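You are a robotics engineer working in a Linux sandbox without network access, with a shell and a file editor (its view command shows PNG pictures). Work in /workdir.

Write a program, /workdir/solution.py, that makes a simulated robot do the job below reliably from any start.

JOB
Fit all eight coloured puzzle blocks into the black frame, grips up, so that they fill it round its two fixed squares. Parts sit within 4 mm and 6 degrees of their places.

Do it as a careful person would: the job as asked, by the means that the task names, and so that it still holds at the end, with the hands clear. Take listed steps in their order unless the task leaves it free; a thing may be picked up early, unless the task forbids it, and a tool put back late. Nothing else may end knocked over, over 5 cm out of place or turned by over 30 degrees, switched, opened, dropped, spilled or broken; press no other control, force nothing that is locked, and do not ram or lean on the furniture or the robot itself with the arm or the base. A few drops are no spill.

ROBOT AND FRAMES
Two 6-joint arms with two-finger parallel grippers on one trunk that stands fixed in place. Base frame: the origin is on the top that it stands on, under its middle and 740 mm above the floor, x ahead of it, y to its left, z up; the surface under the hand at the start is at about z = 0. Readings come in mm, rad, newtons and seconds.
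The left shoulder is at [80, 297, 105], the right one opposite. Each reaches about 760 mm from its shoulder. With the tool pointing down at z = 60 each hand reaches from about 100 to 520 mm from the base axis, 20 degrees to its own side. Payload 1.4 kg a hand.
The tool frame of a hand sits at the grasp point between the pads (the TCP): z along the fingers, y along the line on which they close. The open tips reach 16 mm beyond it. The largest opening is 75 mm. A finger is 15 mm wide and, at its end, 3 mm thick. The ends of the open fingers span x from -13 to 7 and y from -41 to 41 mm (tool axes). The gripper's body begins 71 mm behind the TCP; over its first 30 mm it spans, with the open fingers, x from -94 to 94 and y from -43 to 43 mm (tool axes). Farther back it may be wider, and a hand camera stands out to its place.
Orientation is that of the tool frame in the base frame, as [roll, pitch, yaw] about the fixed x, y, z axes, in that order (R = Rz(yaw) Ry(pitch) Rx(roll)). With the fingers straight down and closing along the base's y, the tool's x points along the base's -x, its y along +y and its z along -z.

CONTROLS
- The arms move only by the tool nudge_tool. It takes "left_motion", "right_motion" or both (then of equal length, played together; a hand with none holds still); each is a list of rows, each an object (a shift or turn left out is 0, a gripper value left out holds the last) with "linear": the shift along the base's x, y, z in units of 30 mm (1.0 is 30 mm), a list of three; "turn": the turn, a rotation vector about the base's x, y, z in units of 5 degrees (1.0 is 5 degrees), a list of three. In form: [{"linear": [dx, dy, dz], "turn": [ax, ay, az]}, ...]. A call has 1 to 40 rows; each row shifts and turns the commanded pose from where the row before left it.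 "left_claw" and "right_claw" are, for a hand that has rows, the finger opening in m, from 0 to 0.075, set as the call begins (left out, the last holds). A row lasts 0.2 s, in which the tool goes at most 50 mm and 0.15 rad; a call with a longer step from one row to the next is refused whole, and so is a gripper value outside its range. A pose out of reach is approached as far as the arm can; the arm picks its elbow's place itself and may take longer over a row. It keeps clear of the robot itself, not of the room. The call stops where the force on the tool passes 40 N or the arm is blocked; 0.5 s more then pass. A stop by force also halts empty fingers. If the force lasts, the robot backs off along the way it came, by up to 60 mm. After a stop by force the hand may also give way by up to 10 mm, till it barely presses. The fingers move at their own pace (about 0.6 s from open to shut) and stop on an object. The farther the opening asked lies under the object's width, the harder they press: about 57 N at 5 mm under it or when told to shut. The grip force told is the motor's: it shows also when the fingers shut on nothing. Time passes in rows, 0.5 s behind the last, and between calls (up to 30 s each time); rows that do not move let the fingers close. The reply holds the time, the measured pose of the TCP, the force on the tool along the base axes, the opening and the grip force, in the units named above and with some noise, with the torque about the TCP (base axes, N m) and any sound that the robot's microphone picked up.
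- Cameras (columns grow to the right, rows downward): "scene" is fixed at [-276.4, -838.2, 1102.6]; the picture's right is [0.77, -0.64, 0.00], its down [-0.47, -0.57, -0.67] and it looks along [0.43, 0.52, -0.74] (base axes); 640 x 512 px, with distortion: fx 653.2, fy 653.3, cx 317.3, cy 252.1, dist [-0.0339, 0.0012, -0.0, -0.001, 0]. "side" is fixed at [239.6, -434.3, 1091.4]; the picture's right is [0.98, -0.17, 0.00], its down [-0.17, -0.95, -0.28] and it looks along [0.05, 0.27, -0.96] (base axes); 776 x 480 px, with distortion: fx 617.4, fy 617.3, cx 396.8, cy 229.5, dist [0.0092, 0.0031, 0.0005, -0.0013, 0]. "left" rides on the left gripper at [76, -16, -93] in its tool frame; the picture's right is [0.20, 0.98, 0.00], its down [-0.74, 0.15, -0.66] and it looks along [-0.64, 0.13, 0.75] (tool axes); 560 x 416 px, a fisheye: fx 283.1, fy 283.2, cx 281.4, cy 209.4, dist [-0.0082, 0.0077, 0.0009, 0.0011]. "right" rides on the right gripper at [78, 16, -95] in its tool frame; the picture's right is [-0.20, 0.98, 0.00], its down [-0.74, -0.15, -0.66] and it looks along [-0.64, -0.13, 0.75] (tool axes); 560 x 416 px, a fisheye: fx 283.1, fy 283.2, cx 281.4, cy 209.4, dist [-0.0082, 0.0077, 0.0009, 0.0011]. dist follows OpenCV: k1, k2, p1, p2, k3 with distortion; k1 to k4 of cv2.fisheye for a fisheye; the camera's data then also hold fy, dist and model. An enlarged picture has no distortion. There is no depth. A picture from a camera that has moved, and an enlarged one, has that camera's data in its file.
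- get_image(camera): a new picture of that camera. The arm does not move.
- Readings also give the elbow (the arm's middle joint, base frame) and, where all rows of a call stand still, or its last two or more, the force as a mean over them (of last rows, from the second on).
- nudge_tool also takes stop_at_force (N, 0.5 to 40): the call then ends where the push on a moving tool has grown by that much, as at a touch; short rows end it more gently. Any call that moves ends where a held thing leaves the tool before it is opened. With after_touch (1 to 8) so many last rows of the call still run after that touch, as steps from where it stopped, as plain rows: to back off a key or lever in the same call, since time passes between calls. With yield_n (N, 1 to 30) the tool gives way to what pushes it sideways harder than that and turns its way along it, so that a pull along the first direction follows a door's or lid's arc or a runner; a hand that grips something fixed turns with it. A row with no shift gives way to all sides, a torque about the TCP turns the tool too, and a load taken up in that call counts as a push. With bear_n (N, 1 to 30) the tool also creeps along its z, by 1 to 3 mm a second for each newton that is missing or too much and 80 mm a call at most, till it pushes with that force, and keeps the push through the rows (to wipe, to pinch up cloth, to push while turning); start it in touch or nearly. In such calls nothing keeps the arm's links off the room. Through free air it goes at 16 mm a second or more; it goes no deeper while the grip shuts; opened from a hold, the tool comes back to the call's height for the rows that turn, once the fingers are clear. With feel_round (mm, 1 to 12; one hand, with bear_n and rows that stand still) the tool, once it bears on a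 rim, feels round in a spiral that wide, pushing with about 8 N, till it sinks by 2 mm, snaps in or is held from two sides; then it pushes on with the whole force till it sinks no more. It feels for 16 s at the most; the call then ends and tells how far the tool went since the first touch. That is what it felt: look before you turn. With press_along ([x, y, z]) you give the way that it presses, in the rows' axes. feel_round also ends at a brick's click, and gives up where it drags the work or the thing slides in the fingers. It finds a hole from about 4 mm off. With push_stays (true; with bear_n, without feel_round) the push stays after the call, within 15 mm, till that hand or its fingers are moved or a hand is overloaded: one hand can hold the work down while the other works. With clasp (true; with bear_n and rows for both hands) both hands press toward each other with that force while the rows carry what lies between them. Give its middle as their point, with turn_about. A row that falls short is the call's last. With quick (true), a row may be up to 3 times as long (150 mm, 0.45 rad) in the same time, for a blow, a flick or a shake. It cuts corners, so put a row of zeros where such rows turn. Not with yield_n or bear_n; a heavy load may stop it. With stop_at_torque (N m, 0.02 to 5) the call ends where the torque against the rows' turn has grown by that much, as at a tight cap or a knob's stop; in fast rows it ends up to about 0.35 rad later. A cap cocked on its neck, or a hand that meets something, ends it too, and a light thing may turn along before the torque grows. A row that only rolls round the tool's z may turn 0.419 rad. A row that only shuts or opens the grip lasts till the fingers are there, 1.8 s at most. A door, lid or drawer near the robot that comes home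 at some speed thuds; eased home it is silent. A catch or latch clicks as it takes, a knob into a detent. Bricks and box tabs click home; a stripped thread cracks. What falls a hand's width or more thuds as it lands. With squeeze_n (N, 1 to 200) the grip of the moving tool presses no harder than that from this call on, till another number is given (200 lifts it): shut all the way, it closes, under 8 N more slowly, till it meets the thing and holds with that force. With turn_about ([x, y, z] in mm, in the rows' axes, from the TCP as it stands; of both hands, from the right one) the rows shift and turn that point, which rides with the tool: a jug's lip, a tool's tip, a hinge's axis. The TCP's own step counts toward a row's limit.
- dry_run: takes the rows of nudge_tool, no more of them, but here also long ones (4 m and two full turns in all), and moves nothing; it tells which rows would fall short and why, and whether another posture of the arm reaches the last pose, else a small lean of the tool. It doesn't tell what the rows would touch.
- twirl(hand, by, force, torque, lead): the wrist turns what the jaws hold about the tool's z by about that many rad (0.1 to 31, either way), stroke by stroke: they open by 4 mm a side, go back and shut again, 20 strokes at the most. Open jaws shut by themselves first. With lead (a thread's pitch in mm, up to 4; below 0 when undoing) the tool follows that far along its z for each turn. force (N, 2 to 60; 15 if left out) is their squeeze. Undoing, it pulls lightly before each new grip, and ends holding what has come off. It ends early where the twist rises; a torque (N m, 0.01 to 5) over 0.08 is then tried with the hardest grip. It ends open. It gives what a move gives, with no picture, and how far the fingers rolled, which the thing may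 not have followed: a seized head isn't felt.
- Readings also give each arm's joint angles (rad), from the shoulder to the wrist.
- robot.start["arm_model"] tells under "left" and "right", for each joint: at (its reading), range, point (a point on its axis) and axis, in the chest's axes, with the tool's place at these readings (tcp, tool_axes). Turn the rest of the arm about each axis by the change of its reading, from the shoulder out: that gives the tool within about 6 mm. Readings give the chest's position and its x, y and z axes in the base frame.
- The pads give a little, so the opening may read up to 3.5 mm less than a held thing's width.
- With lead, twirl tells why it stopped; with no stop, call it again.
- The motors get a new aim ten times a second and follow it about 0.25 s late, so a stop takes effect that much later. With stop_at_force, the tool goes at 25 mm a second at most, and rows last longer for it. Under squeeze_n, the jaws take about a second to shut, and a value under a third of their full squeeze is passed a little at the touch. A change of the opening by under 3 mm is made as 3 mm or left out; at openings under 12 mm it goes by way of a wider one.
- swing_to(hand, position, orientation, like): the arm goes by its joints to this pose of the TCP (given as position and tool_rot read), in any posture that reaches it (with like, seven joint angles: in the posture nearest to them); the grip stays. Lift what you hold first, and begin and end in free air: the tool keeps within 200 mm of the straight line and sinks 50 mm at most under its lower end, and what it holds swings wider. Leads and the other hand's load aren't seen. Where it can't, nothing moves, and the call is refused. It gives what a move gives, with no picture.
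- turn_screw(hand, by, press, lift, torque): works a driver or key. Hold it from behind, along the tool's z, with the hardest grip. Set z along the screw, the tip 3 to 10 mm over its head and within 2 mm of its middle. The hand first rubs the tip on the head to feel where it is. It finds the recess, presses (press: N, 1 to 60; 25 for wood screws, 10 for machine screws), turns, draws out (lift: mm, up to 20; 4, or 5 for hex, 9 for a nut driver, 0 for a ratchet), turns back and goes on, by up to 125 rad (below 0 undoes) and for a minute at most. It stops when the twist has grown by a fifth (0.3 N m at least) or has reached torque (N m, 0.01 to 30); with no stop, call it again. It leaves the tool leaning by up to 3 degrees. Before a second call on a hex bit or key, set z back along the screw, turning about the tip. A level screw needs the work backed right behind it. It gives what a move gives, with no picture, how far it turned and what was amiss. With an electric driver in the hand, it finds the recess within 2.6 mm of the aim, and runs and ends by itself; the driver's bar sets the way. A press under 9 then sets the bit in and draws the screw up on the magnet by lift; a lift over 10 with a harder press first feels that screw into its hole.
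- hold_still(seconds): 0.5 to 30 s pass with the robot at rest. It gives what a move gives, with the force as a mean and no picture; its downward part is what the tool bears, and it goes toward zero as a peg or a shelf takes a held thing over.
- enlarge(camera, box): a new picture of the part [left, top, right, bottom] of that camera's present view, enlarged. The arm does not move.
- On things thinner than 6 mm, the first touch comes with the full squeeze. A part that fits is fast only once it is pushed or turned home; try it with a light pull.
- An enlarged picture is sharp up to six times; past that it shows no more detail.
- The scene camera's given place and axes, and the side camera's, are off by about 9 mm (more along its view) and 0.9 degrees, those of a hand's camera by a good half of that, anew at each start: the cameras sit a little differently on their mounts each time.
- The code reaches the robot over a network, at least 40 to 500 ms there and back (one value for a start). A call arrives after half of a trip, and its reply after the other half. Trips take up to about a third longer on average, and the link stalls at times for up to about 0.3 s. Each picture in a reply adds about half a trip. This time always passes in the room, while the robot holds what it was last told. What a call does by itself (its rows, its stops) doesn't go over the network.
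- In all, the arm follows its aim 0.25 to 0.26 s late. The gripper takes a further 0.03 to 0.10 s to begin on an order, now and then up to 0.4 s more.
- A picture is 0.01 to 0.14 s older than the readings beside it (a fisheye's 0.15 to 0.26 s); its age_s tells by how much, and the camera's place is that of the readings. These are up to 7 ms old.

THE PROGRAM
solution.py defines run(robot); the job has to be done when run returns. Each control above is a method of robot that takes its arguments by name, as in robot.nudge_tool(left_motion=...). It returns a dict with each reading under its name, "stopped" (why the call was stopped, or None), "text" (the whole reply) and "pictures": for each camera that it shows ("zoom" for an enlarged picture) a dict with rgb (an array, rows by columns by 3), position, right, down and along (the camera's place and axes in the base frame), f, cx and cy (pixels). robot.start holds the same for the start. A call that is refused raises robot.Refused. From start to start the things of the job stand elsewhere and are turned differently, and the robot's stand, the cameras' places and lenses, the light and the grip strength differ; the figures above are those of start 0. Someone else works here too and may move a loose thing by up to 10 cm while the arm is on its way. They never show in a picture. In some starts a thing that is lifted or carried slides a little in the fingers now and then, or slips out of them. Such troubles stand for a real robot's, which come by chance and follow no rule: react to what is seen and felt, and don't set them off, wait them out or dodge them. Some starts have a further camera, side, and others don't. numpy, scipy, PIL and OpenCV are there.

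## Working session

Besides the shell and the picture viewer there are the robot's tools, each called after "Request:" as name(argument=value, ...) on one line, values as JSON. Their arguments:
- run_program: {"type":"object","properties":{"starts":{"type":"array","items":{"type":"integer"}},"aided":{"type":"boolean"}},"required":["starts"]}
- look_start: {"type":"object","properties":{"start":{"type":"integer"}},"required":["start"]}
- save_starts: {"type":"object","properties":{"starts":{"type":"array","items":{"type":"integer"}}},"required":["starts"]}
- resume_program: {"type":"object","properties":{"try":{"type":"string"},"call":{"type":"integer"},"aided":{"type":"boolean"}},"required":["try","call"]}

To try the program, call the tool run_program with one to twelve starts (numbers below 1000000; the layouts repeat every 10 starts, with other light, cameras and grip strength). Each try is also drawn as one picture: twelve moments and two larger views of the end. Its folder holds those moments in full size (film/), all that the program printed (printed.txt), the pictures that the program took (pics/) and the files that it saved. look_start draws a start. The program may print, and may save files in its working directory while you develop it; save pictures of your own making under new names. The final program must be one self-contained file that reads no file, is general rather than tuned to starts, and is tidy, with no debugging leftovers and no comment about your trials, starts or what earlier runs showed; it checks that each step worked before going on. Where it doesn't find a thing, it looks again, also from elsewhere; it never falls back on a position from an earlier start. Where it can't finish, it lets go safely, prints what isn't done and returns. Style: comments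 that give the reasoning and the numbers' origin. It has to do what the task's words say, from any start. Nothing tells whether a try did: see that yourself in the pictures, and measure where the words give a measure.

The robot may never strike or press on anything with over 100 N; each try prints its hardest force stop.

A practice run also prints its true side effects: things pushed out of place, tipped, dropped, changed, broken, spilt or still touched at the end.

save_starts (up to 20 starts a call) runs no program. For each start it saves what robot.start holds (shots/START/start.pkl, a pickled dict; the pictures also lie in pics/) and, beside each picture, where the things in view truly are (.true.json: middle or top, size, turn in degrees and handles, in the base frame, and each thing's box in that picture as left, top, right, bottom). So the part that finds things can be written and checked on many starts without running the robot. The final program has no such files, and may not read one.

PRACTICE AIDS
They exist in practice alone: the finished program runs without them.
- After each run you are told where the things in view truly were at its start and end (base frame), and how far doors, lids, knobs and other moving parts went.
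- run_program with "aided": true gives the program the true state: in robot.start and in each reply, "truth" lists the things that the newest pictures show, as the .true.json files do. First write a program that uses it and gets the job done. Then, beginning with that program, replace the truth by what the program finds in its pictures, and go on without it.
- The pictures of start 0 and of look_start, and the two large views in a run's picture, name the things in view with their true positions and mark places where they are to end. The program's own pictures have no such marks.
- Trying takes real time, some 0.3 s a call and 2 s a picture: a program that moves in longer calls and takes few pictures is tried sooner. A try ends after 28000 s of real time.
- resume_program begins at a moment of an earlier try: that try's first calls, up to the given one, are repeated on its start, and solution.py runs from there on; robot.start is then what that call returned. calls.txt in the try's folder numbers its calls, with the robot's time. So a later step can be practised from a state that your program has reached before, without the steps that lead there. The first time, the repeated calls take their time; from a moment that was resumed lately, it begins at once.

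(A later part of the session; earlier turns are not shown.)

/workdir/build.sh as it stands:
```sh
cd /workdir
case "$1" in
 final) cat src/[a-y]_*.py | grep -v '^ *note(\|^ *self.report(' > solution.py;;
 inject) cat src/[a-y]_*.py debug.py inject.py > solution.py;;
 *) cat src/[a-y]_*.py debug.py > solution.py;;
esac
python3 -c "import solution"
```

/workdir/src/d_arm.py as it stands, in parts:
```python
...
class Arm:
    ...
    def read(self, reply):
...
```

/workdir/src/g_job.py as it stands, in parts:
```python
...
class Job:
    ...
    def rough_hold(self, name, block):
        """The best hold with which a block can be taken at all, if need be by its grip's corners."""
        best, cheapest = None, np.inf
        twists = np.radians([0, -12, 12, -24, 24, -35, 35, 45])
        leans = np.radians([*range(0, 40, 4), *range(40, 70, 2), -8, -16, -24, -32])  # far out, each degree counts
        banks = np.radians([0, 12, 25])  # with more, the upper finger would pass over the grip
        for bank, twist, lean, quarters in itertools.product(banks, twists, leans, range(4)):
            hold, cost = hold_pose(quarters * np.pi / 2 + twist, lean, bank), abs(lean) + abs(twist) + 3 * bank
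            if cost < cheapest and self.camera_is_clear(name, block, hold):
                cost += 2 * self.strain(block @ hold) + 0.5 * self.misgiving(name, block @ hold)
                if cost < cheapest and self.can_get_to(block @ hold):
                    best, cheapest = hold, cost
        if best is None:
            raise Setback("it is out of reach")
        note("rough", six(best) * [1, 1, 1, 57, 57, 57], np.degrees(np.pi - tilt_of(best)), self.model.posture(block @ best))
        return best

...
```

```bash
cd /workdir && sed -n 110,210p src/a_geom.py; cat src/c_find.py src/e_eye.py
```

```text
    way = np.sign(np.roll(ring, -1, 0) - ring)
    inward = np.c_[-way[:, 1], way[:, 0]]
    corners = ring * CELL / 2 + inset * (inward + np.roll(inward, 1, 0))
    return corners[(way != np.roll(way, 1, 0)).any(1)]


def ring_edges(corners, z, face=1, spare=1.5):
    """Samples round a level ring: point, direction and the normals of the two faces that meet there.

    face is -1 for a ring under its side; spare is left free at each corner."""
    out = []
    for corner, side in zip(corners, np.roll(corners, -1, 0) - corners):
        length, way = np.linalg.norm(side), np.r_[unit(side), 0]
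        out += [(np.r_[corner, z] + s * way, way, face * UP, np.cross(way, UP))
                for s in np.linspace(spare, length - spare, 7 * round(length / CELL))]
    return out


def post_edges(corners, low, high):
    """The same for the upright edges at a ring's corners."""
    normals = np.cross(np.c_[unit(np.roll(corners, -1, 0) - corners), np.zeros(len(corners))], UP)
    return [((*corner, z), UP, normals[i], normals[i - 1])
            for i, corner in enumerate(corners) for z in np.linspace(low, high, 6)[1:-1]]


class Solid:
    """Edge samples to fit a part by, boxes that tell what it hides, and points inside it that show its colour."""

    def __init__(self, name, edges, boxes, core=()):
        self.name, self.core = name, np.reshape(core, (-1, 3))
        self.points, self.ways, self.first, self.second = np.array(edges, float).transpose(1, 0, 2)
        self.boxes = np.array(boxes, float)
        self.corners = np.array([list(itertools.product(*box.T)) for box in self.boxes])

    def crossed(self, points, eye):
        """Whether each line of sight meets the solid before its point, and whether behind it."""
        step = eye - points
        step = 1 / np.where(np.abs(step) < 1e-9, 1e-9, step)
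        enter, leave = -np.inf, np.inf
        for k in range(3):
            a, b = ((self.boxes[:, side, k, None] - points[:, k]) * step[:, k] for side in (0, 1))
            enter, leave = np.maximum(enter, np.minimum(a, b)), np.minimum(leave, np.maximum(a, b))
        met = leave > enter
        return (met & (leave > 0) & (enter < 1)).any(0), (met & (leave <= 0)).any(0)


def cell_points(name):
    """The middles of a block's cells, on its underside."""
    return np.array([(CELL * x, CELL * y, 0) for x, y in SHAPES[name]])


def block_solid(name):
    """A block; its origin is under the middle of its grip."""
    cells = SHAPES[name]
    # Its boxes are the largest rectangles of cells. They overlap, so no line of sight slips through between two.
    spans = [(a, b) for a in cells for b in cells if a != b and a[0] <= b[0] and a[1] <= b[1]
             and all((x, y) in cells for x in range(a[0], b[0] + 1) for y in range(a[1], b[1] + 1))]
    spans = [(a, b) for a, b in spans
             if not any((c, d) != (a, b) and min(*np.subtract(a, c), *np.subtract(d, b)) >= 0 for c, d in spans)]
    body, grip = outline(cells, GAP), rectangle(0, 0, GRIP, GRIP)
    edges = ring_edges(body, FOOT, -1) + post_edges(body, FOOT, THICK)
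    edges += ring_edges(grip, TOP) + ring_edges(grip, TALL) + post_edges(grip, TOP, TALL)
    boxes = [[(-GRIP, -GRIP, TOP), (GRIP, GRIP, TALL)]]
    for inset, top in ((GAP, THICK), (GAP + CHAMFER, TOP)):
        half = CELL / 2 - inset
        edges += ring_edges(outline(cells, inset), top)
        boxes += [[(*(CELL * np.array(a) - half), FOOT), (*(CELL * np.array(b) + half), top)] for a, b in spans]
    core = [(CELL * x + dx, CELL * y + dy, THICK - 2) for x, y in cells for dx in (-4, 4) for dy in (-4, 4)]
    return Solid(name, edges, boxes, core)


def cell_centre(cell):
    return CELL * (np.array(cell, float) - [(COLUMNS - 1) / 2, (ROWS - 1) / 2])


def frame_solid(fixed):
    """The frame with the given fixed squares; its origin is in the middle of its floor."""
    x, y = COLUMNS * CELL / 2 + GAP, ROWS * CELL / 2 + GAP
    X, Y, half = x + WALL, y + WALL, CELL / 2 - GAP
    inner, outer, side = rectangle(0, 0, x, y)[::-1], rectangle(0, 0, X, Y), RIM - BEVEL
    edges = ring_edges(inner, 0, -1) + ring_edges(inner, side)
    edges += ring_edges(rectangle(0, 0, x + BEVEL, y + BEVEL)[::-1], RIM)
    # The outer edges are left out near the corners, where the board's black stops touch them.
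    edges += ring_edges(outer, 0, -1, spare=22) + ring_edges(outer, RIM, spare=22)
    boxes = []
    for inset, top in ((0, side), (BEVEL, RIM)):
        boxes += [[(-X, -Y, 0), (-x - inset, Y, top)], [(x + inset, -Y, 0), (X, Y, top)],
                  [(-X, -Y, 0), (X, -y - inset, top)], [(-X, y + inset, 0), (X, Y, top)]]
        for centre in map(cell_centre, fixed):
            boxes.append([(*(centre - half + inset), 0), (*(centre + half - inset), top)])
            edges += ring_edges(rectangle(*centre, half - inset, half - inset), top)
    for centre in map(cell_centre, fixed):
        square = rectangle(*centre, half, half)
        edges += ring_edges(square, 0, -1) + post_edges(square, 0, side)
    return Solid("frame", edges, boxes)


BLOCKS = {name: block_solid(name) for name in SHAPES}


# ---------------------------------------------------------------- finding a part anywhere in a picture
PIXEL = 2.0  # the grain of the view from above: about that of the scene camera on the table
TILE = 200  # it is searched in tiles, within each of which the parts are seen from much the same side


def from_above(view, name, centre, half, z):
    """The likeness map as seen from above on the height z, and where the picture covers it."""
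    steps = np.arange(-half, half + 1) * PIXEL
    x, y = np.meshgrid(centre[0] + steps, centre[1] + steps)
    pixels = view.project(moved(inverse(view.pose), np.dstack([x, y, np.full_like(x, z)])))
    seen, likeness = view.shows(pixels), sample(view.likeness(name), pixels)
    if name == "white":
        # White is as light as the table: what marks it is a light strip narrower than 30 mm.
        disc = cv2.getStructuringElement(cv2.MORPH_ELLIPSE, (15, 15))
        likeness = ramp(cv2.morphologyEx(likeness, cv2.MORPH_TOPHAT, disc), 0.03, 0.25)
    return likeness, seen


def stencil(solid, yaw, slant, half, level):
    """Weights that give 1 for the solid's silhouette on a clear ground and 0 for any even ground."""
    corners = moved(pose(turn=yaw * UP), solid.corners)
    if solid.name == "white":
        corners = corners[:, 1::2]  # only its top faces are light
    flat = (corners[..., :2] + (corners[..., 2:] - level) * slant) / PIXEL + half
    inside = np.zeros((2 * half + 1,) * 2, np.uint8)
    for box in flat:
        cv2.fillConvexPoly(inside, cv2.convexHull(np.int32(box * 16)), 1, shift=4)
    ring = cv2.dilate(inside, np.ones((7, 7), np.uint8)) - inside
    return np.float32(inside / inside.sum() - ring / ring.sum())


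def guesses(view, solid, centre, radius, z):
    """Flat poses on the height z that the picture suggests for a solid, the best first."""
    reach = round((np.abs(solid.boxes).max() * 1.42 + 20) / PIXEL)
    half, eye, found = round(TILE / 2 / PIXEL), view.pose[:3, 3], []
    count = int(np.ceil(2 * radius / TILE))
    for tile in itertools.product((np.arange(count) - (count - 1) / 2) * TILE, repeat=2):
        middle = centre[:2] + np.array(tile)
        likeness, seen = from_above(view, solid.name, middle, half + reach, z + THICK)
        slant = (middle - eye[:2]) / (eye[2] - z)
        if (likeness * seen).sum() * PIXEL ** 2 < CELL ** 2:
            continue  # not even one cell of that colour
        likeness[~seen] = 0.25  # what is hidden speaks neither for nor against
        slant /= max(1, np.linalg.norm(slant) / 2)
        # From one turn to the next, the solid's far ends move by half a cell.
        for yaw in np.radians(np.arange(0, 180, 6) if solid.name == "frame" else np.arange(0, 360, 12)):
            scores = cv2.matchTemplate(likeness, stencil(solid, yaw, slant, reach, THICK), cv2.TM_CCORR)
            _, score, _, spot = cv2.minMaxLoc(scores)
            found.append((score, yaw, middle + (np.array(spot) - half) * PIXEL))
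    kept = []
    for score, yaw, place in sorted(found, key=lambda guess: -guess[0]):
        if score > 0.3 and all(np.linalg.norm(place - p) > 15 or np.cos(yaw - a) < 0.9 for _, a, p in kept):
            kept.append((score, yaw, place))
    return [(score, pose([*place, z], yaw * UP)) for score, yaw, place in kept]


def reaches_for(view, point, distance):
    """For something up to a distance off at a point: the search lengths in pixels, coarse and fine."""
    per_mm = view.focal[0] / np.linalg.norm(point - view.pose[:3, 3])
    coarse = [round(distance * per_mm * 0.7 ** k) + 2 for k in range(9) if distance * 0.7 ** k > 1.8]
    return coarse, [round(4 * per_mm) + 1, 3, 2, 2]


def fit(view, solid, at, spread=(20, 20, 6, 0.15, 0.15, 0.3), distance=10):
    """Fits one solid. Left out, the spread is that of a flat guess, which may turn out to lie tilted."""
    body = Body(solid, at, spread)
    coarse, fine = reaches_for(view, at[:3, 3], distance)
    refine(view, [body], coarse, coarse=True)
    rivals = [body]
    if solid.name == "white":
        # Its sides are light as well, so the edge at their foot may have been taken for the top's.
        rivals.append(copy.copy(body))
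        rivals[1].at = body.at @ pose((THICK - FOOT) * UP)
    for rival in rivals:
        refine(view, [rival], fine)
    body = max(rivals, key=lambda rival: rival.support)
    # Folds and shadows offer edges anywhere, so the outline has to be of the right colour as well. The white block
    # on the light table has hardly any outline; it passes where nine in ten of many edge samples fit.
    coloured = match_edges(view, view.pose, [body], fine[0] // 3 + 1, coarse=True)[0][3]
    sure = ramp(body.support, 0.8, 0.95) * (body.seen > 60)
    body.score = min(body.support, max(coloured.sum() / max(len(coloured), 20), sure))
    return body


def search(view, solid, centre, radius):
    """The best fit of a solid within a radius of a place, or None. A true one scores over 0.5, a plain one 0.8."""
    best = None
    for _, at in guesses(view, solid, centre, radius, FLOOR_Z if solid.name == "frame" else BOARD_Z)[:5]:
        body = fit(view, solid, at)
        if best is None or body.score > best.score:
            best = body
        if best.score > 0.8:
            break
    return best


# ---------------------------------------------------------------- the hand's camera
# The fingers in the tool's frame, as the hand's camera shows them; y counts from the pad outward.
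TIP_X, TIP_Y, TIP_Z = 5.5, 1.5, 16.0  # the middle of a fingertip's edge toward the camera
# Cuts through a finger: z, x of its back, y of its inner and outer face.
FINGER = [(16, -5.5, 0, 2.8), (0, -20, 0, 5.3), (-13, -30, 0.7, 7.4), (-33, -45, 2, 15.8),
          (-54, -60, 3.5, 24.5), (-66, -66, 4, 24.5)]
LENS_RIM = 0.97  # so far off its axis, the fisheye's picture turns black


class Eye:
    """The camera on a hand. Its pictures come placed by the arm's reading, with the hand masked out."""

    def __init__(self, robot, arm):
        self.robot, self.arm = robot, arm
        self.lens = View(robot.start["pictures"][arm.side])
        self.mount = inverse(arm.tool) @ self.lens.pose

    def look(self, points=None, margin=8):
        """The whole picture, or an enlarged one of the given points."""
        camera = self.arm.tool @ self.mount
        if points is None:
            view = View(self.robot.get_image(camera=self.arm.side)["pictures"][self.arm.side])
            pixels = np.moveaxis(np.indices(view.size), 0, -1).transpose(1, 0, 2)
            view.masked[np.linalg.norm((pixels - view.centre) / view.focal, axis=2) > LENS_RIM] = 1
        else:
            pixels = self.lens.project(moved(inverse(camera), np.reshape(points, (-1, 3))))
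            low = np.clip(pixels.min(0) - margin, 0, self.lens.size - 60)
            high = np.clip(pixels.max(0) + margin, low + 60, self.lens.size)
            box = [int(x) for x in (*low, *high)]
            view = View(self.robot.enlarge(camera=self.arm.side, box=box)["pictures"]["zoom"])
        view.pose = camera
        self.mask(view)
        return view

    def mask(self, view):
        """Blanks out the fingers and the gripper's body, whose edges would be taken for the parts'."""
        half, spare, pieces = self.arm.opening / 2, 0.9, []
        for side in (-1, 1):
            cuts = [[(x, side * (half + y), z + spare) for x in (back - spare, TIP_X + spare)
                     for y in (inner - spare, outer + spare)] for z, back, inner, outer in FINGER]
            pieces += [a + b for a, b in zip(cuts, cuts[1:])]
        pieces += [list(itertools.product((-60, 9), (y, y + 10), (-61, -110))) for y in range(-60, 60, 10)]
        for piece in pieces:
            points = moved(inverse(self.mount), piece)
            points[:, 2] = np.maximum(points[:, 2], 8)
            cv2.fillConvexPoly(view.masked, cv2.convexHull(np.int32(view.project(points) * 4)), 1, shift=2)

    def fingertips(self, view, top):
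        """The pixels of slim dark tips, in a band of the fingers' front plane that ends at z = top."""
        grain, half = 0.1, self.arm.opening / 2 + 35
        y, z = np.meshgrid(np.arange(-half, half, grain), np.arange(top, top - 40, -grain))
        pixels = view.project(moved(inverse(self.mount), np.dstack([np.full_like(y, TIP_X), y, z])))
        light = sample(cv2.GaussianBlur(view.rgb.max(2), (0, 0), 0.6), pixels)
        labels = cv2.connectedComponents(np.uint8(light < np.mean(np.percentile(light, [1, 60]))))[1]
        seen = []
        # A finger enters the band from the hand's side and touches none of its other borders.
        for label in set(labels[-1]) - {0, *labels[0], *labels[:, 0], *labels[:, -1]}:
            rows, columns = np.nonzero(labels == label)
            depth = (rows - rows.min()) * grain
            if depth.max() > 12 and np.ptp(columns[depth < 4]) * grain < 9:
                column = round(columns[depth < 1.5].mean())
                seen.append((column, pixels[rows.min(), column]))
        return np.array([pixel for _, pixel in sorted(seen, key=lambda tip: tip[0])])

    def calibrate(self):
        """Shifts the camera's mount till the fingertips are where it sees them. Needs a light ground.

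        The mount is some 5 mm off along each axis; the slanted view doubles that along the fingers."""
        half = self.arm.opening / 2 + TIP_Y
        tips = np.array([[TIP_X, -half, TIP_Z], [TIP_X, half, TIP_Z]])
        view = self.look(moved(self.arm.tool, list(itertools.product([TIP_X], (-half - 25, half + 25), (-25, 70)))))

        def misses(shift, seen):
            return (view.project(moved(inverse(self.mount), tips - shift)) - seen).ravel()
        for top in TIP_Z + 14 + np.array([0, 18, -18, 36, -36]):
            seen = self.fingertips(view, top)
            if len(seen) == 2:
                found = least_squares(misses, np.zeros(3), args=(seen,))
                if np.abs(found.fun).max() < 2.5 and np.linalg.norm(found.x) < 35:
                    self.mount = pose(found.x) @ self.mount
                    return True
        return False
```

```bash
cd /workdir && python3 - <<'E'
import re
p='src/g_job.py'; s=open(p).read()
s=s.replace("""        banks = np.radians([0, 12, 25])  # with more, the upper finger would pass over the grip
""","""        # A banked hand catches only the grip's top, so it is the last resort; with more, a finger would pass over.
        banks = np.radians([0, 12, 25])
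""")
s=s.replace("abs(lean) + abs(twist) + 3 * bank","abs(lean) + abs(twist) + 6 * bank")
open(p,'w').write(s)
E
cat t39.py; cat near.py; cat inject.py; diff -r src_v8 src | head -150
```

```text
from dev import *
class R: pass
r=R(); r.start=load(4); r.Refused=Exception; job=Job(r); m=job.model
job.puzzle=type('P',(),{'solid':frame_solid([])})()
job.can_get_to=lambda t:True
m0=job.eye.mount.copy()
for dz in (0,5):
  job.eye.mount=pose([0,0,dz])@m0
  for off in (0,1):
    for yaw in (0,45):
        out=[]
        for R_ in range(660,730,6):
            b=pose([60+R_,-300,1])@pose(turn=(0,.045,0))@pose(turn=np.radians(yaw)*UP)
            job.site=pose([60+R_-(370 if off else 300),-300,13])
            t=time.time()
            try:
                h=job.rough_hold('teal',b); out.append('%d:%d/%d'%(R_,np.degrees(np.pi-tilt_of(h)),np.degrees(np.arcsin(h[2,1]))))
            except Setback: break
        print(dz,off,yaw,' '.join(out),'%.1fs'%(time.time()-t))

# practice only: each block is first set down close to the base or the trunk
_fit_in=Job.fit_in; MOVED={}; RNG=[]
def fit_in(self,name):
    if not RNG: RNG.append(np.random.default_rng(int(self.robot.start['pictures']['scene']['rgb'].sum())))
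    if name in MOVED: return _fit_in(self,name)
    MOVED[name]=1; m=self.model; rng=RNG[0]
    zone=rng.integers(5)
    for _ in range(150):
        r,b=[(rng.uniform(115,160),rng.uniform(-30,85)),(rng.uniform(150,260),rng.uniform(72,92)),(rng.uniform(150,210),rng.uniform(92,125)),(rng.uniform(300,440),rng.uniform(76,92)),(rng.uniform(400,470),rng.uniform(52,78))][zone]
        b=np.radians(b); h=b+np.radians(rng.uniform(-90,90))
        at=pose(m.at(r,b,4))@hold_pose(h,0)@self.held; at=pose(at[:3,3],yaw_of(at)*UP)
        goal=at@inverse(self.held); c=moved(at,cell_points(name))
        if (np.abs(c[:,0]-60)<60).any() and (np.abs(c[:,1]+300)<125).any(): continue
        if np.hypot(*(c[:,:2]-[20,0]).T).min()<85: continue
        if self.clearance(name,c)<35 or self.strain(goal)>.3 or c[:,1].max()>120: continue
        if all([self.arm.is_clear([m.raised(goal,CARRY),goal])]): break
    else: return _fit_in(self,name)
    print('NEAR',name,round(r),round(np.degrees(b)),round(np.degrees(h-b)))
    self.arm.go(m.raised(goal,CARRY)); self.arm.go(m.raised(goal,CARRY)); self.arm.go(m.tipped(goal,15),pace=8)
    self.touch_down(); self.let_go(name); self.tries[name]=0
Job.fit_in=fit_in

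_fit_in=Job.fit_in; DROPPED={}; RNG=[]
def fit_in(self,name):
    if not RNG: RNG.append(np.random.default_rng(int(self.robot.start['pictures']['scene']['rgb'].sum())))
    if DROPPED.get(name,0)>=1: return _fit_in(self,name)
    DROPPED[name]=DROPPED.get(name,0)+1
    arm=self.arm; path=arm.way([self.model.raised(self.aim_at(name,0)[0],CARRY-5)],25)
    k=int(np.clip(RNG[0].uniform(.3,.95)*len(path),1,len(path)-2))
    arm.follow(path[:k]); arm.play(path[k:k+2]+[path[min(k+1,len(path)-1)]]*2,24); arm.aim=arm.joints
    print('INJECT',name,self.in_frame()[:3,3].round())
    raise Stopped('injected drop')
Job.fit_in=fit_in
diff -r src_v8/d_arm.py src/d_arm.py
72a73,77
>         tool, points, _ = self.chain(seed)
>         links = np.linalg.norm(np.diff(points[[1, 2, 3, 5]], axis=0), axis=1)
>         wrist = moved(goal @ inverse(tool), points[5])
>         if np.linalg.norm(wrist - self.at(self.radius(points[1]), self.bearing(wrist), points[1, 2])) > links.sum():
>             return None  # beyond the outstretched arm; that spares the search
203,209c208,214
<         """Postures through some poses. To get behind the trunk or back, the hand draws in and rises."""
<         ends = self.tool, goals[0]
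<         bearings = np.array([self.model.bearing(tool[:3, 3]) for tool in ends])
<         if bearings.max() > BEHIND and bearings.min() < (BESIDE + BEHIND) / 2:
<             # Back there it has no room to roll, so it does that in front.
<             roll = pose(turn=(bearings.max() - heading_of(ends[bearings.argmax()])) * UP)
<             goals = [pointing(self.model.at(DRAWN_IN, bearing, LOOKOUT), bearing, 0.1) @ roll
---
>         """Postures through some poses. The hand draws in to pass the trunk or the other hand, and rolls elsewhere."""
>         model, ends = self.model, (self.tool, goals[0])
>         bearings = np.array([model.bearing(tool[:3, 3]) for tool in ends])
>         leftmost, most = ends[bearings.argmax()], bearings.max()
>         if most > BEHIND and bearings.min() < (BESIDE + BEHIND) / 2:
>             roll = pose(turn=(most - heading_of(leftmost)) * UP)
>             goals = [pointing(model.at(DRAWN_IN, bearing, LOOKOUT), bearing, 0.1) @ roll
210a216,220
>         elif leftmost[1, 3] > 50 and np.ptp(bearings) > 0.3:
>             # This point lies 150 mm short of the trunk, and 250 mm short of the other hand.
>             bearing = min(most, 1.2)
>             place = model.at(330, bearing, max(tool[2, 3] for tool in ends))
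>             goals = [pose(place, (bearing - most) * UP) @ pose(-leftmost[:3, 3]) @ leftmost] + goals
diff -r src_v8/f_plan.py src/f_plan.py
80c80
< def hold_pose(heading, lean):
---
> def hold_pose(heading, lean, bank=0.0):
84,85c84,87
<     A hand that has to lean far is short of reach, and takes the grip up to 4 mm less deep."""
<     return pointing((TOP + 11.5) * UP, heading, lean) @ pose(-PAD - 4 * ramp(lean, 0.7, 0.95) * UP)
---
>     A hand that has to lean far is short of reach, and takes the grip up to 4 mm less deep. Banked about its
>     heading, it carries the camera higher and can lean farther; it then grips higher, to spare the lower finger."""
>     aim = pose((TOP + 11.5 + 7 * bank) * UP, heading * UP) @ pose(turn=(bank, 0, 0))
>     return aim @ pointing(0, 0, lean) @ pose(-PAD - 4 * ramp(lean, 0.7, 0.95) * UP)
diff -r src_v8/g_job.py src/g_job.py
80,82c80,81
<     def close_look(self, solid, at, spread, twists=(0,)):
<         """Fits a part, known to a few mm, in an enlarged picture. Returns its pose, or None."""
<         starts = [at @ pose(turn=twist * UP) for twist in twists]
---
>     def close_look(self, solid, starts, spread):
>         """Fits a part, within a few mm of one of some poses, in an enlarged picture. Returns its pose, or None."""
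86c85
<             fits.append(fit(view, solid, at, SLID, max(15, 3 * spread[0])))
---
>             fits.append(fit(view, solid, starts[0], SLID, max(15, 3 * spread[0])))
102c101
<                     at = self.close_look(solid, hint, FAR)
---
>                     at = self.close_look(solid, [hint], FAR)
188c187,188
<         beside_board = (np.abs(moved(inverse(self.site), block[:3, 3])[:2]) > BOARD).any()
---
>         # Over the first 30 mm past the board's edge, a block sinks from lying on it to lying on the table.
>         beside_board = ramp((np.abs(moved(inverse(self.site), block[:3, 3])[:2]) - BOARD).max(), 0, 30)
193c193
<         return self.arm.is_clear([self.model.raised(tool, HOVER), tool])
---
>         return self.arm.is_clear([self.model.raised(tool, CARRY), tool])
215,216c215,218
<         for twist, lean, quarters in itertools.product(twists, leans, range(4)):
<             hold, cost = hold_pose(quarters * np.pi / 2 + twist, lean), abs(lean) + abs(twist)
---
>         # A banked hand catches only the grip's top, so it is the last resort; with more, a finger would pass over.
>         banks = np.radians([0, 12, 25])
>         for bank, twist, lean, quarters in itertools.product(banks, twists, leans, range(4)):
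>             hold, cost = hold_pose(quarters * np.pi / 2 + twist, lean, bank), abs(lean) + abs(twist) + 6 * bank
263c265
<             block = self.close_look(BLOCKS[name], block, spread)
---
>             block = self.close_look(BLOCKS[name], [block], spread)
301,303c303,308
<         twist = (heading_of(inverse(self.held)) + np.pi / 4) % (np.pi / 2) - np.pi / 4
<         shares = np.linspace(0, 1, 1 + int(abs(twist) / 0.15))
<         at = self.close_look(BLOCKS[name], self.arm.tool @ self.held, GRIPPED, twist * shares)
---
>         faces = moved(pose(turn=turn_of(self.held)), [(1, 0, 0), (0, 1, 0), (-1, 0, 0), (0, -1, 0)])
>         face = faces[faces[:, 1].argmax()]  # the grip's side that looks most along the tool's y
>         axis, angle = unit(np.cross(face, (0, 1, 0))), np.arccos(min(face[1], 1))
>         starts = [self.arm.tool @ pose(PAD, turn * axis) @ pose(-PAD) @ self.held
>                   for turn in np.linspace(0, angle, 1 + int(angle / 0.15))]
>         at = self.close_look(BLOCKS[name], starts, GRIPPED)
```

```bash
cd /workdir && python3 t39.py && sh build.sh && cp -r src src_v9
```

```text
0 0 0 660:54/0 666:54/0 672:54/0 678:54/0 684:54/0 690:54/0 696:56/12 702:56/12 708:61/24 714:61/24 720:61/24 1.4s
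0 0 45 660:54/0 666:54/0 672:54/0 678:54/0 684:54/0 690:54/0 696:56/12 702:56/12 708:61/24 714:61/24 720:61/24 1.5s
0 1 0 660:49/0 666:49/0 672:49/0 678:52/12 684:52/12 690:57/24 696:57/24 702:57/24 708:57/24 1.5s
0 1 45 660:49/0 666:49/0 672:49/0 678:52/12 684:52/12 690:57/24 696:57/24 702:57/24 708:57/24 1.5s
5 0 0 660:52/0 666:52/0 672:52/0 678:52/0 684:54/12 690:54/12 696:59/24 702:59/24 708:59/24 714:59/24 1.5s
5 0 45 660:52/0 666:52/0 672:52/0 678:52/0 684:54/12 690:54/12 696:59/24 702:59/24 708:59/24 714:59/24 1.5s
5 1 0 660:48/0 666:51/11 672:51/11 678:51/11 684:56/24 690:56/24 696:56/24 702:56/24 1.7s
5 1 45 660:48/0 666:51/11 672:51/11 678:51/11 684:56/24 690:56/24 696:56/24 702:56/24 1.7s
```

Request:
run_program(starts=[204,207,203,205,224,227,223,225], aided=true)

```text
start 204: the program ran to its end; ended at 971 s after 503 calls; force stops 0; side effects: none; picture: runs/039_start204/film.png
truly, at the start (base frame, mm): puzzle block middle [184.0, 59.0, 20.0], turned 53.0 degrees; puzzle block middle [382.0, 3.0, 22.0], turned -74.0 degrees; puzzle block middle [592.0, -463.0, 22.0], turned 173.0 degrees; puzzle block middle [242.0, -12.0, 22.0], turned -87.0 degrees; puzzle block middle [553.0, -118.0, 18.0], turned 24.0 degrees; puzzle block middle [422.0, -428.0, 19.0], turned -58.0 degrees; puzzle block middle [240.0, -172.0, 22.0], turned 163.0 degrees; puzzle block middle [712.0, -353.0, 22.0], turned 17.0 degrees; orange t-shirt middle [342.0, 246.0, 34.0], its own corners (two of the hem, then the upper outer ends) [[283.0, 199.0, 2.0], [330.0, 263.0, 2.0], [427.0, 183.0, 1.0], [244.0, 264.0, 1.0]], the middle of its top edge [449.0, 266.0, 2.0], 18% lying open; puzzle frame middle [414.0, -202.0, 16.0], turned -45.0 degrees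; puzzle board middle [414.0, -202.0, 7.0], turned -45.0 degrees
truly, at the end (base frame, mm): puzzle block middle [392.0, -151.0, 27.0], turned -45.0 degrees; puzzle block middle [421.0, -165.0, 27.0], turned 135.0 degrees; puzzle block middle [456.0, -187.0, 27.0], turned -45.0 degrees; puzzle block middle [471.0, -215.0, 27.0], turned -46.0 degrees; puzzle block middle [379.0, -179.0, 27.0], turned -45.0 degrees; puzzle block middle [406.0, -222.0, 27.0], turned -45.0 degrees; puzzle block middle [421.0, -251.0, 27.0], turned -45.0 degrees; puzzle block middle [378.0, -222.0, 27.0], turned -45.0 degrees; puzzle frame middle [414.0, -201.0, 16.0], turned -45.0 degrees; orange t-shirt middle [342.0, 246.0, 34.0], its own corners (two of the hem, then the upper outer ends) [[283.0, 199.0, 2.0], [330.0, 263.0, 2.0], [427.0, 183.0, 1.0], [244.0, 264.0, 1.0]], the middle of its top edge [449.0, 266.0, 2.0], 18% lying open; puzzle board middle [414.0, -202.0, 7.0], turned -45.0 degrees
Setback with the purple block: it is no longer where it was #18 [5]
All eight blocks are in the frame. #503 [115]

start 207: the program ran to its end; ended at 875 s after 463 calls; force stops 0; side effects: none; picture: runs/039_start207/film.png
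truly, at the start (base frame, mm): puzzle block middle [204.0, 107.0, 18.0], turned 65.0 degrees; puzzle block middle [330.0, -42.0, 22.0], turned 154.0 degrees; puzzle block middle [512.0, -378.0, 22.0], turned 83.0 degrees; puzzle block middle [223.0, 4.0, 22.0], turned -58.0 degrees; puzzle block middle [576.0, -247.0, 22.0], turned 40.0 degrees; puzzle block middle [300.0, -280.0, 22.0], turned 89.0 degrees; puzzle block middle [224.0, -155.0, 22.0], turned 133.0 degrees; puzzle block middle [666.0, -290.0, 22.0], turned 170.0 degrees; orange t-shirt middle [342.0, 246.0, 35.0], its own corners (two of the hem, then the upper outer ends) [[283.0, 199.0, 2.0], [330.0, 263.0, 2.0], [427.0, 183.0, 1.0], [244.0, 264.0, 1.0]], the middle of its top edge [449.0, 266.0, 2.0], 17% lying open; puzzle frame middle [414.0, -202.0, 16.0], turned -45.0 degrees; puzzle board middle [414.0, -202.0, 7.0], turned -45.0 degrees
truly, at the end (base frame, mm): puzzle block middle [392.0, -151.0, 27.0], turned -45.0 degrees; puzzle block middle [420.0, -165.0, 27.0], turned -45.0 degrees; puzzle block middle [455.0, -186.0, 27.0], turned -45.0 degrees; puzzle block middle [470.0, -215.0, 27.0], turned -46.0 degrees; puzzle block middle [379.0, -179.0, 27.0], turned -44.0 degrees; puzzle block middle [407.0, -222.0, 27.0], turned -45.0 degrees; puzzle block middle [420.0, -251.0, 27.0], turned -45.0 degrees; puzzle block middle [378.0, -222.0, 27.0], turned -45.0 degrees; puzzle frame middle [414.0, -201.0, 16.0], turned -45.0 degrees; orange t-shirt middle [342.0, 246.0, 35.0], its own corners (two of the hem, then the upper outer ends) [[283.0, 199.0, 2.0], [330.0, 263.0, 2.0], [427.0, 183.0, 1.0], [244.0, 264.0, 1.0]], the middle of its top edge [449.0, 266.0, 2.0], 17% lying open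; puzzle board middle [414.0, -202.0, 7.0], turned -45.0 degrees
All eight blocks are in the frame. #463 [108]

start 203: the program ran to its end; ended at 852 s after 435 calls; force stops 0; side effects: none; picture: runs/039_start203/film.png
truly, at the start (base frame, mm): puzzle block middle [361.0, 164.0, 20.0], turned -172.0 degrees; puzzle block middle [401.0, -45.0, 22.0], turned 95.0 degrees; puzzle block middle [258.0, -390.0, 22.0], turned 167.0 degrees; puzzle block middle [290.0, 140.0, 22.0], turned 101.0 degrees; puzzle block middle [291.0, -51.0, 22.0], turned 171.0 degrees; puzzle block middle [291.0, -489.0, 22.0], turned -120.0 degrees; puzzle block middle [156.0, -177.0, 22.0], turned -22.0 degrees; puzzle block middle [405.0, -493.0, 22.0], turned 69.0 degrees; puzzle frame middle [300.0, -185.0, 16.0], turned -90.0 degrees; puzzle board middle [300.0, -185.0, 7.0], turned -90.0 degrees; orange t-shirt middle [566.0, 181.0, 35.0], its own corners (two of the hem, then the upper outer ends) [[491.0, 191.0, 2.0], [569.0, 202.0, 2.0], [582.0, 77.0, 1.0], [510.0, 264.0, 1.0]], the middle of its top edge [653.0, 121.0, 2.0], 17% lying open; green t-shirt middle [567.0, -554.0, 38.0], its own corners (two of the hem, then the upper outer ends) [[589.0, -611.0, 2.0], [553.0, -556.0, 1.0], [585.0, -456.0, 1.0], [620.0, -536.0, 1.0]], the middle of its top edge [572.0, -526.0, 64.0], 16% lying open
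truly, at the end (base frame, mm): puzzle block middle [321.0, -134.0, 27.0], turned -90.0 degrees; puzzle block middle [331.0, -164.0, 27.0], turned -90.0 degrees; puzzle block middle [341.0, -204.0, 27.0], turned -89.0 degrees; puzzle block middle [331.0, -235.0, 27.0], turned -90.0 degrees; puzzle block middle [291.0, -144.0, 27.0], turned -90.0 degrees; puzzle block middle [281.0, -194.0, 27.0], turned -89.0 degrees; puzzle block middle [271.0, -224.0, 27.0], turned -89.0 degrees; puzzle block middle [261.0, -174.0, 27.0], turned -89.0 degrees; puzzle frame middle [301.0, -185.0, 16.0], turned -90.0 degrees; puzzle board middle [300.0, -185.0, 7.0], turned -90.0 degrees; orange t-shirt middle [566.0, 181.0, 35.0], its own corners (two of the hem, then the upper outer ends) [[491.0, 191.0, 2.0], [569.0, 202.0, 2.0], [582.0, 77.0, 1.0], [510.0, 264.0, 1.0]], the middle of its top edge [653.0, 121.0, 2.0], 17% lying open
All eight blocks are in the frame. #435 [100]

start 205: the program ran to its end; ended at 943 s after 586 calls; force stops 0; side effects: none; picture: runs/039_start205/film.png
truly, at the start (base frame, mm): puzzle block middle [193.0, -18.0, 22.0], turned 66.0 degrees; puzzle block middle [484.0, -158.0, 22.0], turned -9.0 degrees; puzzle block middle [537.0, -400.0, 22.0], turned -137.0 degrees; puzzle block middle [72.0, -140.0, 21.0], turned -94.0 degrees; puzzle block middle [563.0, -236.0, 22.0], turned -65.0 degrees; puzzle block middle [557.0, -488.0, 22.0], turned -1.0 degrees; puzzle block middle [208.0, -247.0, 22.0], turned -69.0 degrees; puzzle block middle [626.0, -320.0, 22.0], turned 109.0 degrees; orange t-shirt middle [307.0, 210.0, 35.0], its own corners (two of the hem, then the upper outer ends) [[247.0, 164.0, 2.0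], [295.0, 227.0, 2.0], [392.0, 148.0, 1.0], [209.0, 229.0, 1.0]], the middle of its top edge [412.0, 229.0, 2.0], 17% lying open; puzzle frame middle [378.0, -237.0, 16.0], turned -45.0 degrees; puzzle board middle [378.0, -237.0, 7.0], turned -45.0 degrees
truly, at the end (base frame, mm): puzzle block middle [357.0, -186.0, 27.0], turned -45.0 degrees; puzzle block middle [386.0, -200.0, 27.0], turned 135.0 degrees; puzzle block middle [421.0, -222.0, 27.0], turned -46.0 degrees; puzzle block middle [435.0, -251.0, 27.0], turned -45.0 degrees; puzzle block middle [344.0, -215.0, 27.0], turned -45.0 degrees; puzzle block middle [371.0, -258.0, 27.0], turned -46.0 degrees; puzzle block middle [385.0, -286.0, 27.0], turned -45.0 degrees; puzzle block middle [343.0, -258.0, 27.0], turned -45.0 degrees; puzzle frame middle [378.0, -237.0, 16.0], turned -45.0 degrees; puzzle board middle [378.0, -237.0, 7.0], turned -45.0 degrees; orange t-shirt middle [307.0, 210.0, 35.0], its own corners (two of the hem, then the upper outer ends) [[247.0, 164.0, 2.0], [295.0, 227.0, 2.0], [392.0, 148.0, 1.0], [209.0, 229.0, 1.0]], the middle of its top edge [412.0, 229.0, 2.0], 17% lying open
All eight blocks are in the frame. #586 [106]

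start 224: the program ran to its end; ended at 1012 s after 509 calls; force stops 0; side effects: none; picture: runs/039_start224/film.png
truly, at the start (base frame, mm): puzzle block middle [184.0, 59.0, 20.0], turned 53.0 degrees; puzzle block middle [382.0, 3.0, 22.0], turned -74.0 degrees; puzzle block middle [592.0, -463.0, 22.0], turned 173.0 degrees; puzzle block middle [242.0, -12.0, 22.0], turned -87.0 degrees; puzzle block middle [553.0, -118.0, 18.0], turned 24.0 degrees; puzzle block middle [422.0, -428.0, 19.0], turned -58.0 degrees; puzzle block middle [240.0, -172.0, 22.0], turned 163.0 degrees; puzzle block middle [712.0, -353.0, 22.0], turned 17.0 degrees; orange t-shirt middle [342.0, 246.0, 34.0], its own corners (two of the hem, then the upper outer ends) [[283.0, 199.0, 2.0], [330.0, 263.0, 2.0], [427.0, 183.0, 1.0], [244.0, 264.0, 1.0]], the middle of its top edge [449.0, 266.0, 2.0], 18% lying open; puzzle frame middle [414.0, -202.0, 16.0], turned -45.0 degrees; puzzle board middle [414.0, -202.0, 7.0], turned -45.0 degrees
truly, at the end (base frame, mm): puzzle block middle [392.0, -151.0, 27.0], turned -46.0 degrees; puzzle block middle [420.0, -165.0, 27.0], turned 135.0 degrees; puzzle block middle [455.0, -187.0, 27.0], turned -46.0 degrees; puzzle block middle [469.0, -215.0, 27.0], turned -46.0 degrees; puzzle block middle [378.0, -179.0, 27.0], turned -45.0 degrees; puzzle block middle [406.0, -222.0, 27.0], turned -46.0 degrees; puzzle block middle [420.0, -251.0, 27.0], turned -45.0 degrees; puzzle block middle [378.0, -222.0, 27.0], turned -45.0 degrees; puzzle frame middle [413.0, -201.0, 16.0], turned -45.0 degrees; orange t-shirt middle [342.0, 246.0, 34.0], its own corners (two of the hem, then the upper outer ends) [[283.0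, 199.0, 2.0], [330.0, 263.0, 2.0], [427.0, 183.0, 1.0], [244.0, 264.0, 1.0]], the middle of its top edge [449.0, 266.0, 2.0], 18% lying open; puzzle board middle [414.0, -202.0, 7.0], turned -45.0 degrees
All eight blocks are in the frame. #509 [112]

start 227: the program ran to its end; ended at 1012 s after 477 calls; force stops 0; side effects: none; picture: runs/039_start227/film.png
truly, at the start (base frame, mm): puzzle block middle [204.0, 107.0, 18.0], turned 65.0 degrees; puzzle block middle [330.0, -42.0, 22.0], turned 154.0 degrees; puzzle block middle [512.0, -378.0, 22.0], turned 83.0 degrees; puzzle block middle [223.0, 4.0, 22.0], turned -58.0 degrees; puzzle block middle [576.0, -247.0, 22.0], turned 40.0 degrees; puzzle block middle [300.0, -280.0, 22.0], turned 89.0 degrees; puzzle block middle [224.0, -155.0, 22.0], turned 133.0 degrees; puzzle block middle [666.0, -290.0, 22.0], turned 170.0 degrees; orange t-shirt middle [342.0, 246.0, 35.0], its own corners (two of the hem, then the upper outer ends) [[283.0, 199.0, 2.0], [330.0, 263.0, 2.0], [427.0, 183.0, 1.0], [244.0, 264.0, 1.0]], the middle of its top edge [449.0, 266.0, 2.0], 17% lying open; puzzle frame middle [414.0, -202.0, 16.0], turned -45.0 degrees; puzzle board middle [414.0, -202.0, 7.0], turned -45.0 degrees
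truly, at the end (base frame, mm): puzzle block middle [393.0, -151.0, 27.0], turned -45.0 degrees; puzzle block middle [421.0, -166.0, 27.0], turned -45.0 degrees; puzzle block middle [456.0, -187.0, 27.0], turned -45.0 degrees; puzzle block middle [470.0, -215.0, 27.0], turned -45.0 degrees; puzzle block middle [380.0, -180.0, 27.0], turned -45.0 degrees; puzzle block middle [407.0, -222.0, 27.0], turned -46.0 degrees; puzzle block middle [421.0, -250.0, 27.0], turned -45.0 degrees; puzzle block middle [379.0, -222.0, 27.0], turned -45.0 degrees; puzzle frame middle [414.0, -201.0, 16.0], turned -45.0 degrees; orange t-shirt middle [342.0, 246.0, 35.0], its own corners (two of the hem, then the upper outer ends) [[283.0, 199.0, 2.0], [330.0, 263.0, 2.0], [427.0, 183.0, 1.0], [244.0, 264.0, 1.0]], the middle of its top edge [449.0, 266.0, 2.0], 17% lying open; puzzle board middle [414.0, -202.0, 7.0], turned -45.0 degrees
All eight blocks are in the frame. #477 [108]

start 223: the program ran to its end; ended at 780 s after 414 calls; force stops 0; side effects: none; picture: runs/039_start223/film.png
truly, at the start (base frame, mm): puzzle block middle [361.0, 164.0, 20.0], turned -172.0 degrees; puzzle block middle [401.0, -45.0, 22.0], turned 95.0 degrees; puzzle block middle [258.0, -390.0, 22.0], turned 167.0 degrees; puzzle block middle [290.0, 140.0, 22.0], turned 101.0 degrees; puzzle block middle [291.0, -51.0, 22.0], turned 171.0 degrees; puzzle block middle [291.0, -489.0, 22.0], turned -120.0 degrees; puzzle block middle [156.0, -177.0, 22.0], turned -22.0 degrees; puzzle block middle [405.0, -493.0, 22.0], turned 69.0 degrees; puzzle frame middle [300.0, -185.0, 16.0], turned -90.0 degrees; puzzle board middle [300.0, -185.0, 7.0], turned -90.0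 degrees; orange t-shirt middle [566.0, 181.0, 35.0], its own corners (two of the hem, then the upper outer ends) [[491.0, 191.0, 2.0], [569.0, 202.0, 2.0], [582.0, 77.0, 1.0], [510.0, 264.0, 1.0]], the middle of its top edge [653.0, 121.0, 2.0], 17% lying open; green t-shirt middle [567.0, -554.0, 38.0], its own corners (two of the hem, then the upper outer ends) [[589.0, -611.0, 2.0], [553.0, -556.0, 1.0], [585.0, -456.0, 1.0], [620.0, -536.0, 1.0]], the middle of its top edge [572.0, -526.0, 64.0], 16% lying open
truly, at the end (base frame, mm): puzzle block middle [321.0, -134.0, 27.0], turned -90.0 degrees; puzzle block middle [331.0, -164.0, 27.0], turned -90.0 degrees; puzzle block middle [341.0, -205.0, 27.0], turned -90.0 degrees; puzzle block middle [331.0, -235.0, 27.0], turned -90.0 degrees; puzzle block middle [291.0, -144.0, 27.0], turned -90.0 degrees; puzzle block middle [281.0, -195.0, 27.0], turned -89.0 degrees; puzzle block middle [271.0, -225.0, 27.0], turned -90.0 degrees; puzzle block middle [261.0, -174.0, 27.0], turned -89.0 degrees; puzzle frame middle [301.0, -185.0, 16.0], turned -90.0 degrees; puzzle board middle [300.0, -185.0, 7.0], turned -90.0 degrees; orange t-shirt middle [566.0, 181.0, 35.0], its own corners (two of the hem, then the upper outer ends) [[491.0, 191.0, 2.0], [569.0, 202.0, 2.0], [582.0, 77.0, 1.0], [510.0, 264.0, 1.0]], the middle of its top edge [653.0, 121.0, 2.0], 17% lying open
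All eight blocks are in the frame. #414 [100]

start 225: the program ran to its end; ended at 1647 s after 3867 calls; force stops 0; side effects: none; picture: runs/039_start225/film.png
truly, at the start (base frame, mm): puzzle block middle [193.0, -18.0, 22.0], turned 66.0 degrees; puzzle block middle [484.0, -158.0, 22.0], turned -9.0 degrees; puzzle block middle [537.0, -400.0, 22.0], turned -137.0 degrees; puzzle block middle [72.0, -140.0, 21.0], turned -94.0 degrees; puzzle block middle [563.0, -236.0, 22.0], turned -65.0 degrees; puzzle block middle [557.0, -488.0, 22.0], turned -1.0 degrees; puzzle block middle [208.0, -247.0, 22.0], turned -69.0 degrees; puzzle block middle [626.0, -320.0, 22.0], turned 109.0 degrees; orange t-shirt middle [307.0, 210.0, 35.0], its own corners (two of the hem, then the upper outer ends) [[247.0, 164.0, 2.0], [295.0, 227.0, 2.0], [392.0, 148.0, 1.0], [209.0, 229.0, 1.0]], the middle of its top edge [412.0, 229.0, 2.0], 17% lying open; puzzle frame middle [378.0, -237.0, 16.0], turned -45.0 degrees; puzzle board middle [378.0, -237.0, 7.0], turned -45.0 degrees
truly, at the end (base frame, mm): puzzle block middle [357.0, -188.0, 27.0], turned -45.0 degrees; puzzle block middle [386.0, -202.0, 27.0], turned 135.0 degrees; puzzle block middle [421.0, -224.0, 27.0], turned -45.0 degrees; puzzle block middle [18.0, -170.0, 14.0], turned -94.0 degrees; puzzle block middle [344.0, -216.0, 27.0], turned -45.0 degrees; puzzle block middle [372.0, -258.0, 27.0], turned -45.0 degrees; puzzle block middle [386.0, -287.0, 27.0], turned -45.0 degrees; puzzle block middle [344.0, -258.0, 27.0], turned -45.0 degrees; puzzle frame middle [378.0, -237.0, 16.0], turned -45.0 degrees; puzzle board middle [378.0, -237.0, 7.0], turned -45.0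 degrees; orange t-shirt middle [307.0, 210.0, 35.0], its own corners (two of the hem, then the upper outer ends) [[247.0, 164.0, 2.0], [295.0, 227.0, 2.0], [392.0, 148.0, 1.0], [209.0, 229.0, 1.0]], the middle of its top edge [412.0, 229.0, 2.0], 17% lying open
Setback with the orange block: it is no longer where it was #152 [18]
Setback with the orange block: the hand does not get over its grip #376 [28]
Setback with the orange block: the hand does not get over its grip #651 [38]
Setback with the orange block: the hand does not get over its grip #1361 [126]
Setback with the orange block: the hand does not get over its grip #1757 [136]
Setback with the orange block: the hand does not get over its grip #2208 [146]
Setback with the orange block: the hand does not get over its grip #2720 [156]
Setback with the orange block: the hand does not get over its grip #3279 [166]
Setback with the orange block: the hand does not get over its grip #3858 [176]
Not done: orange not in the frame. #3867 [179]
```

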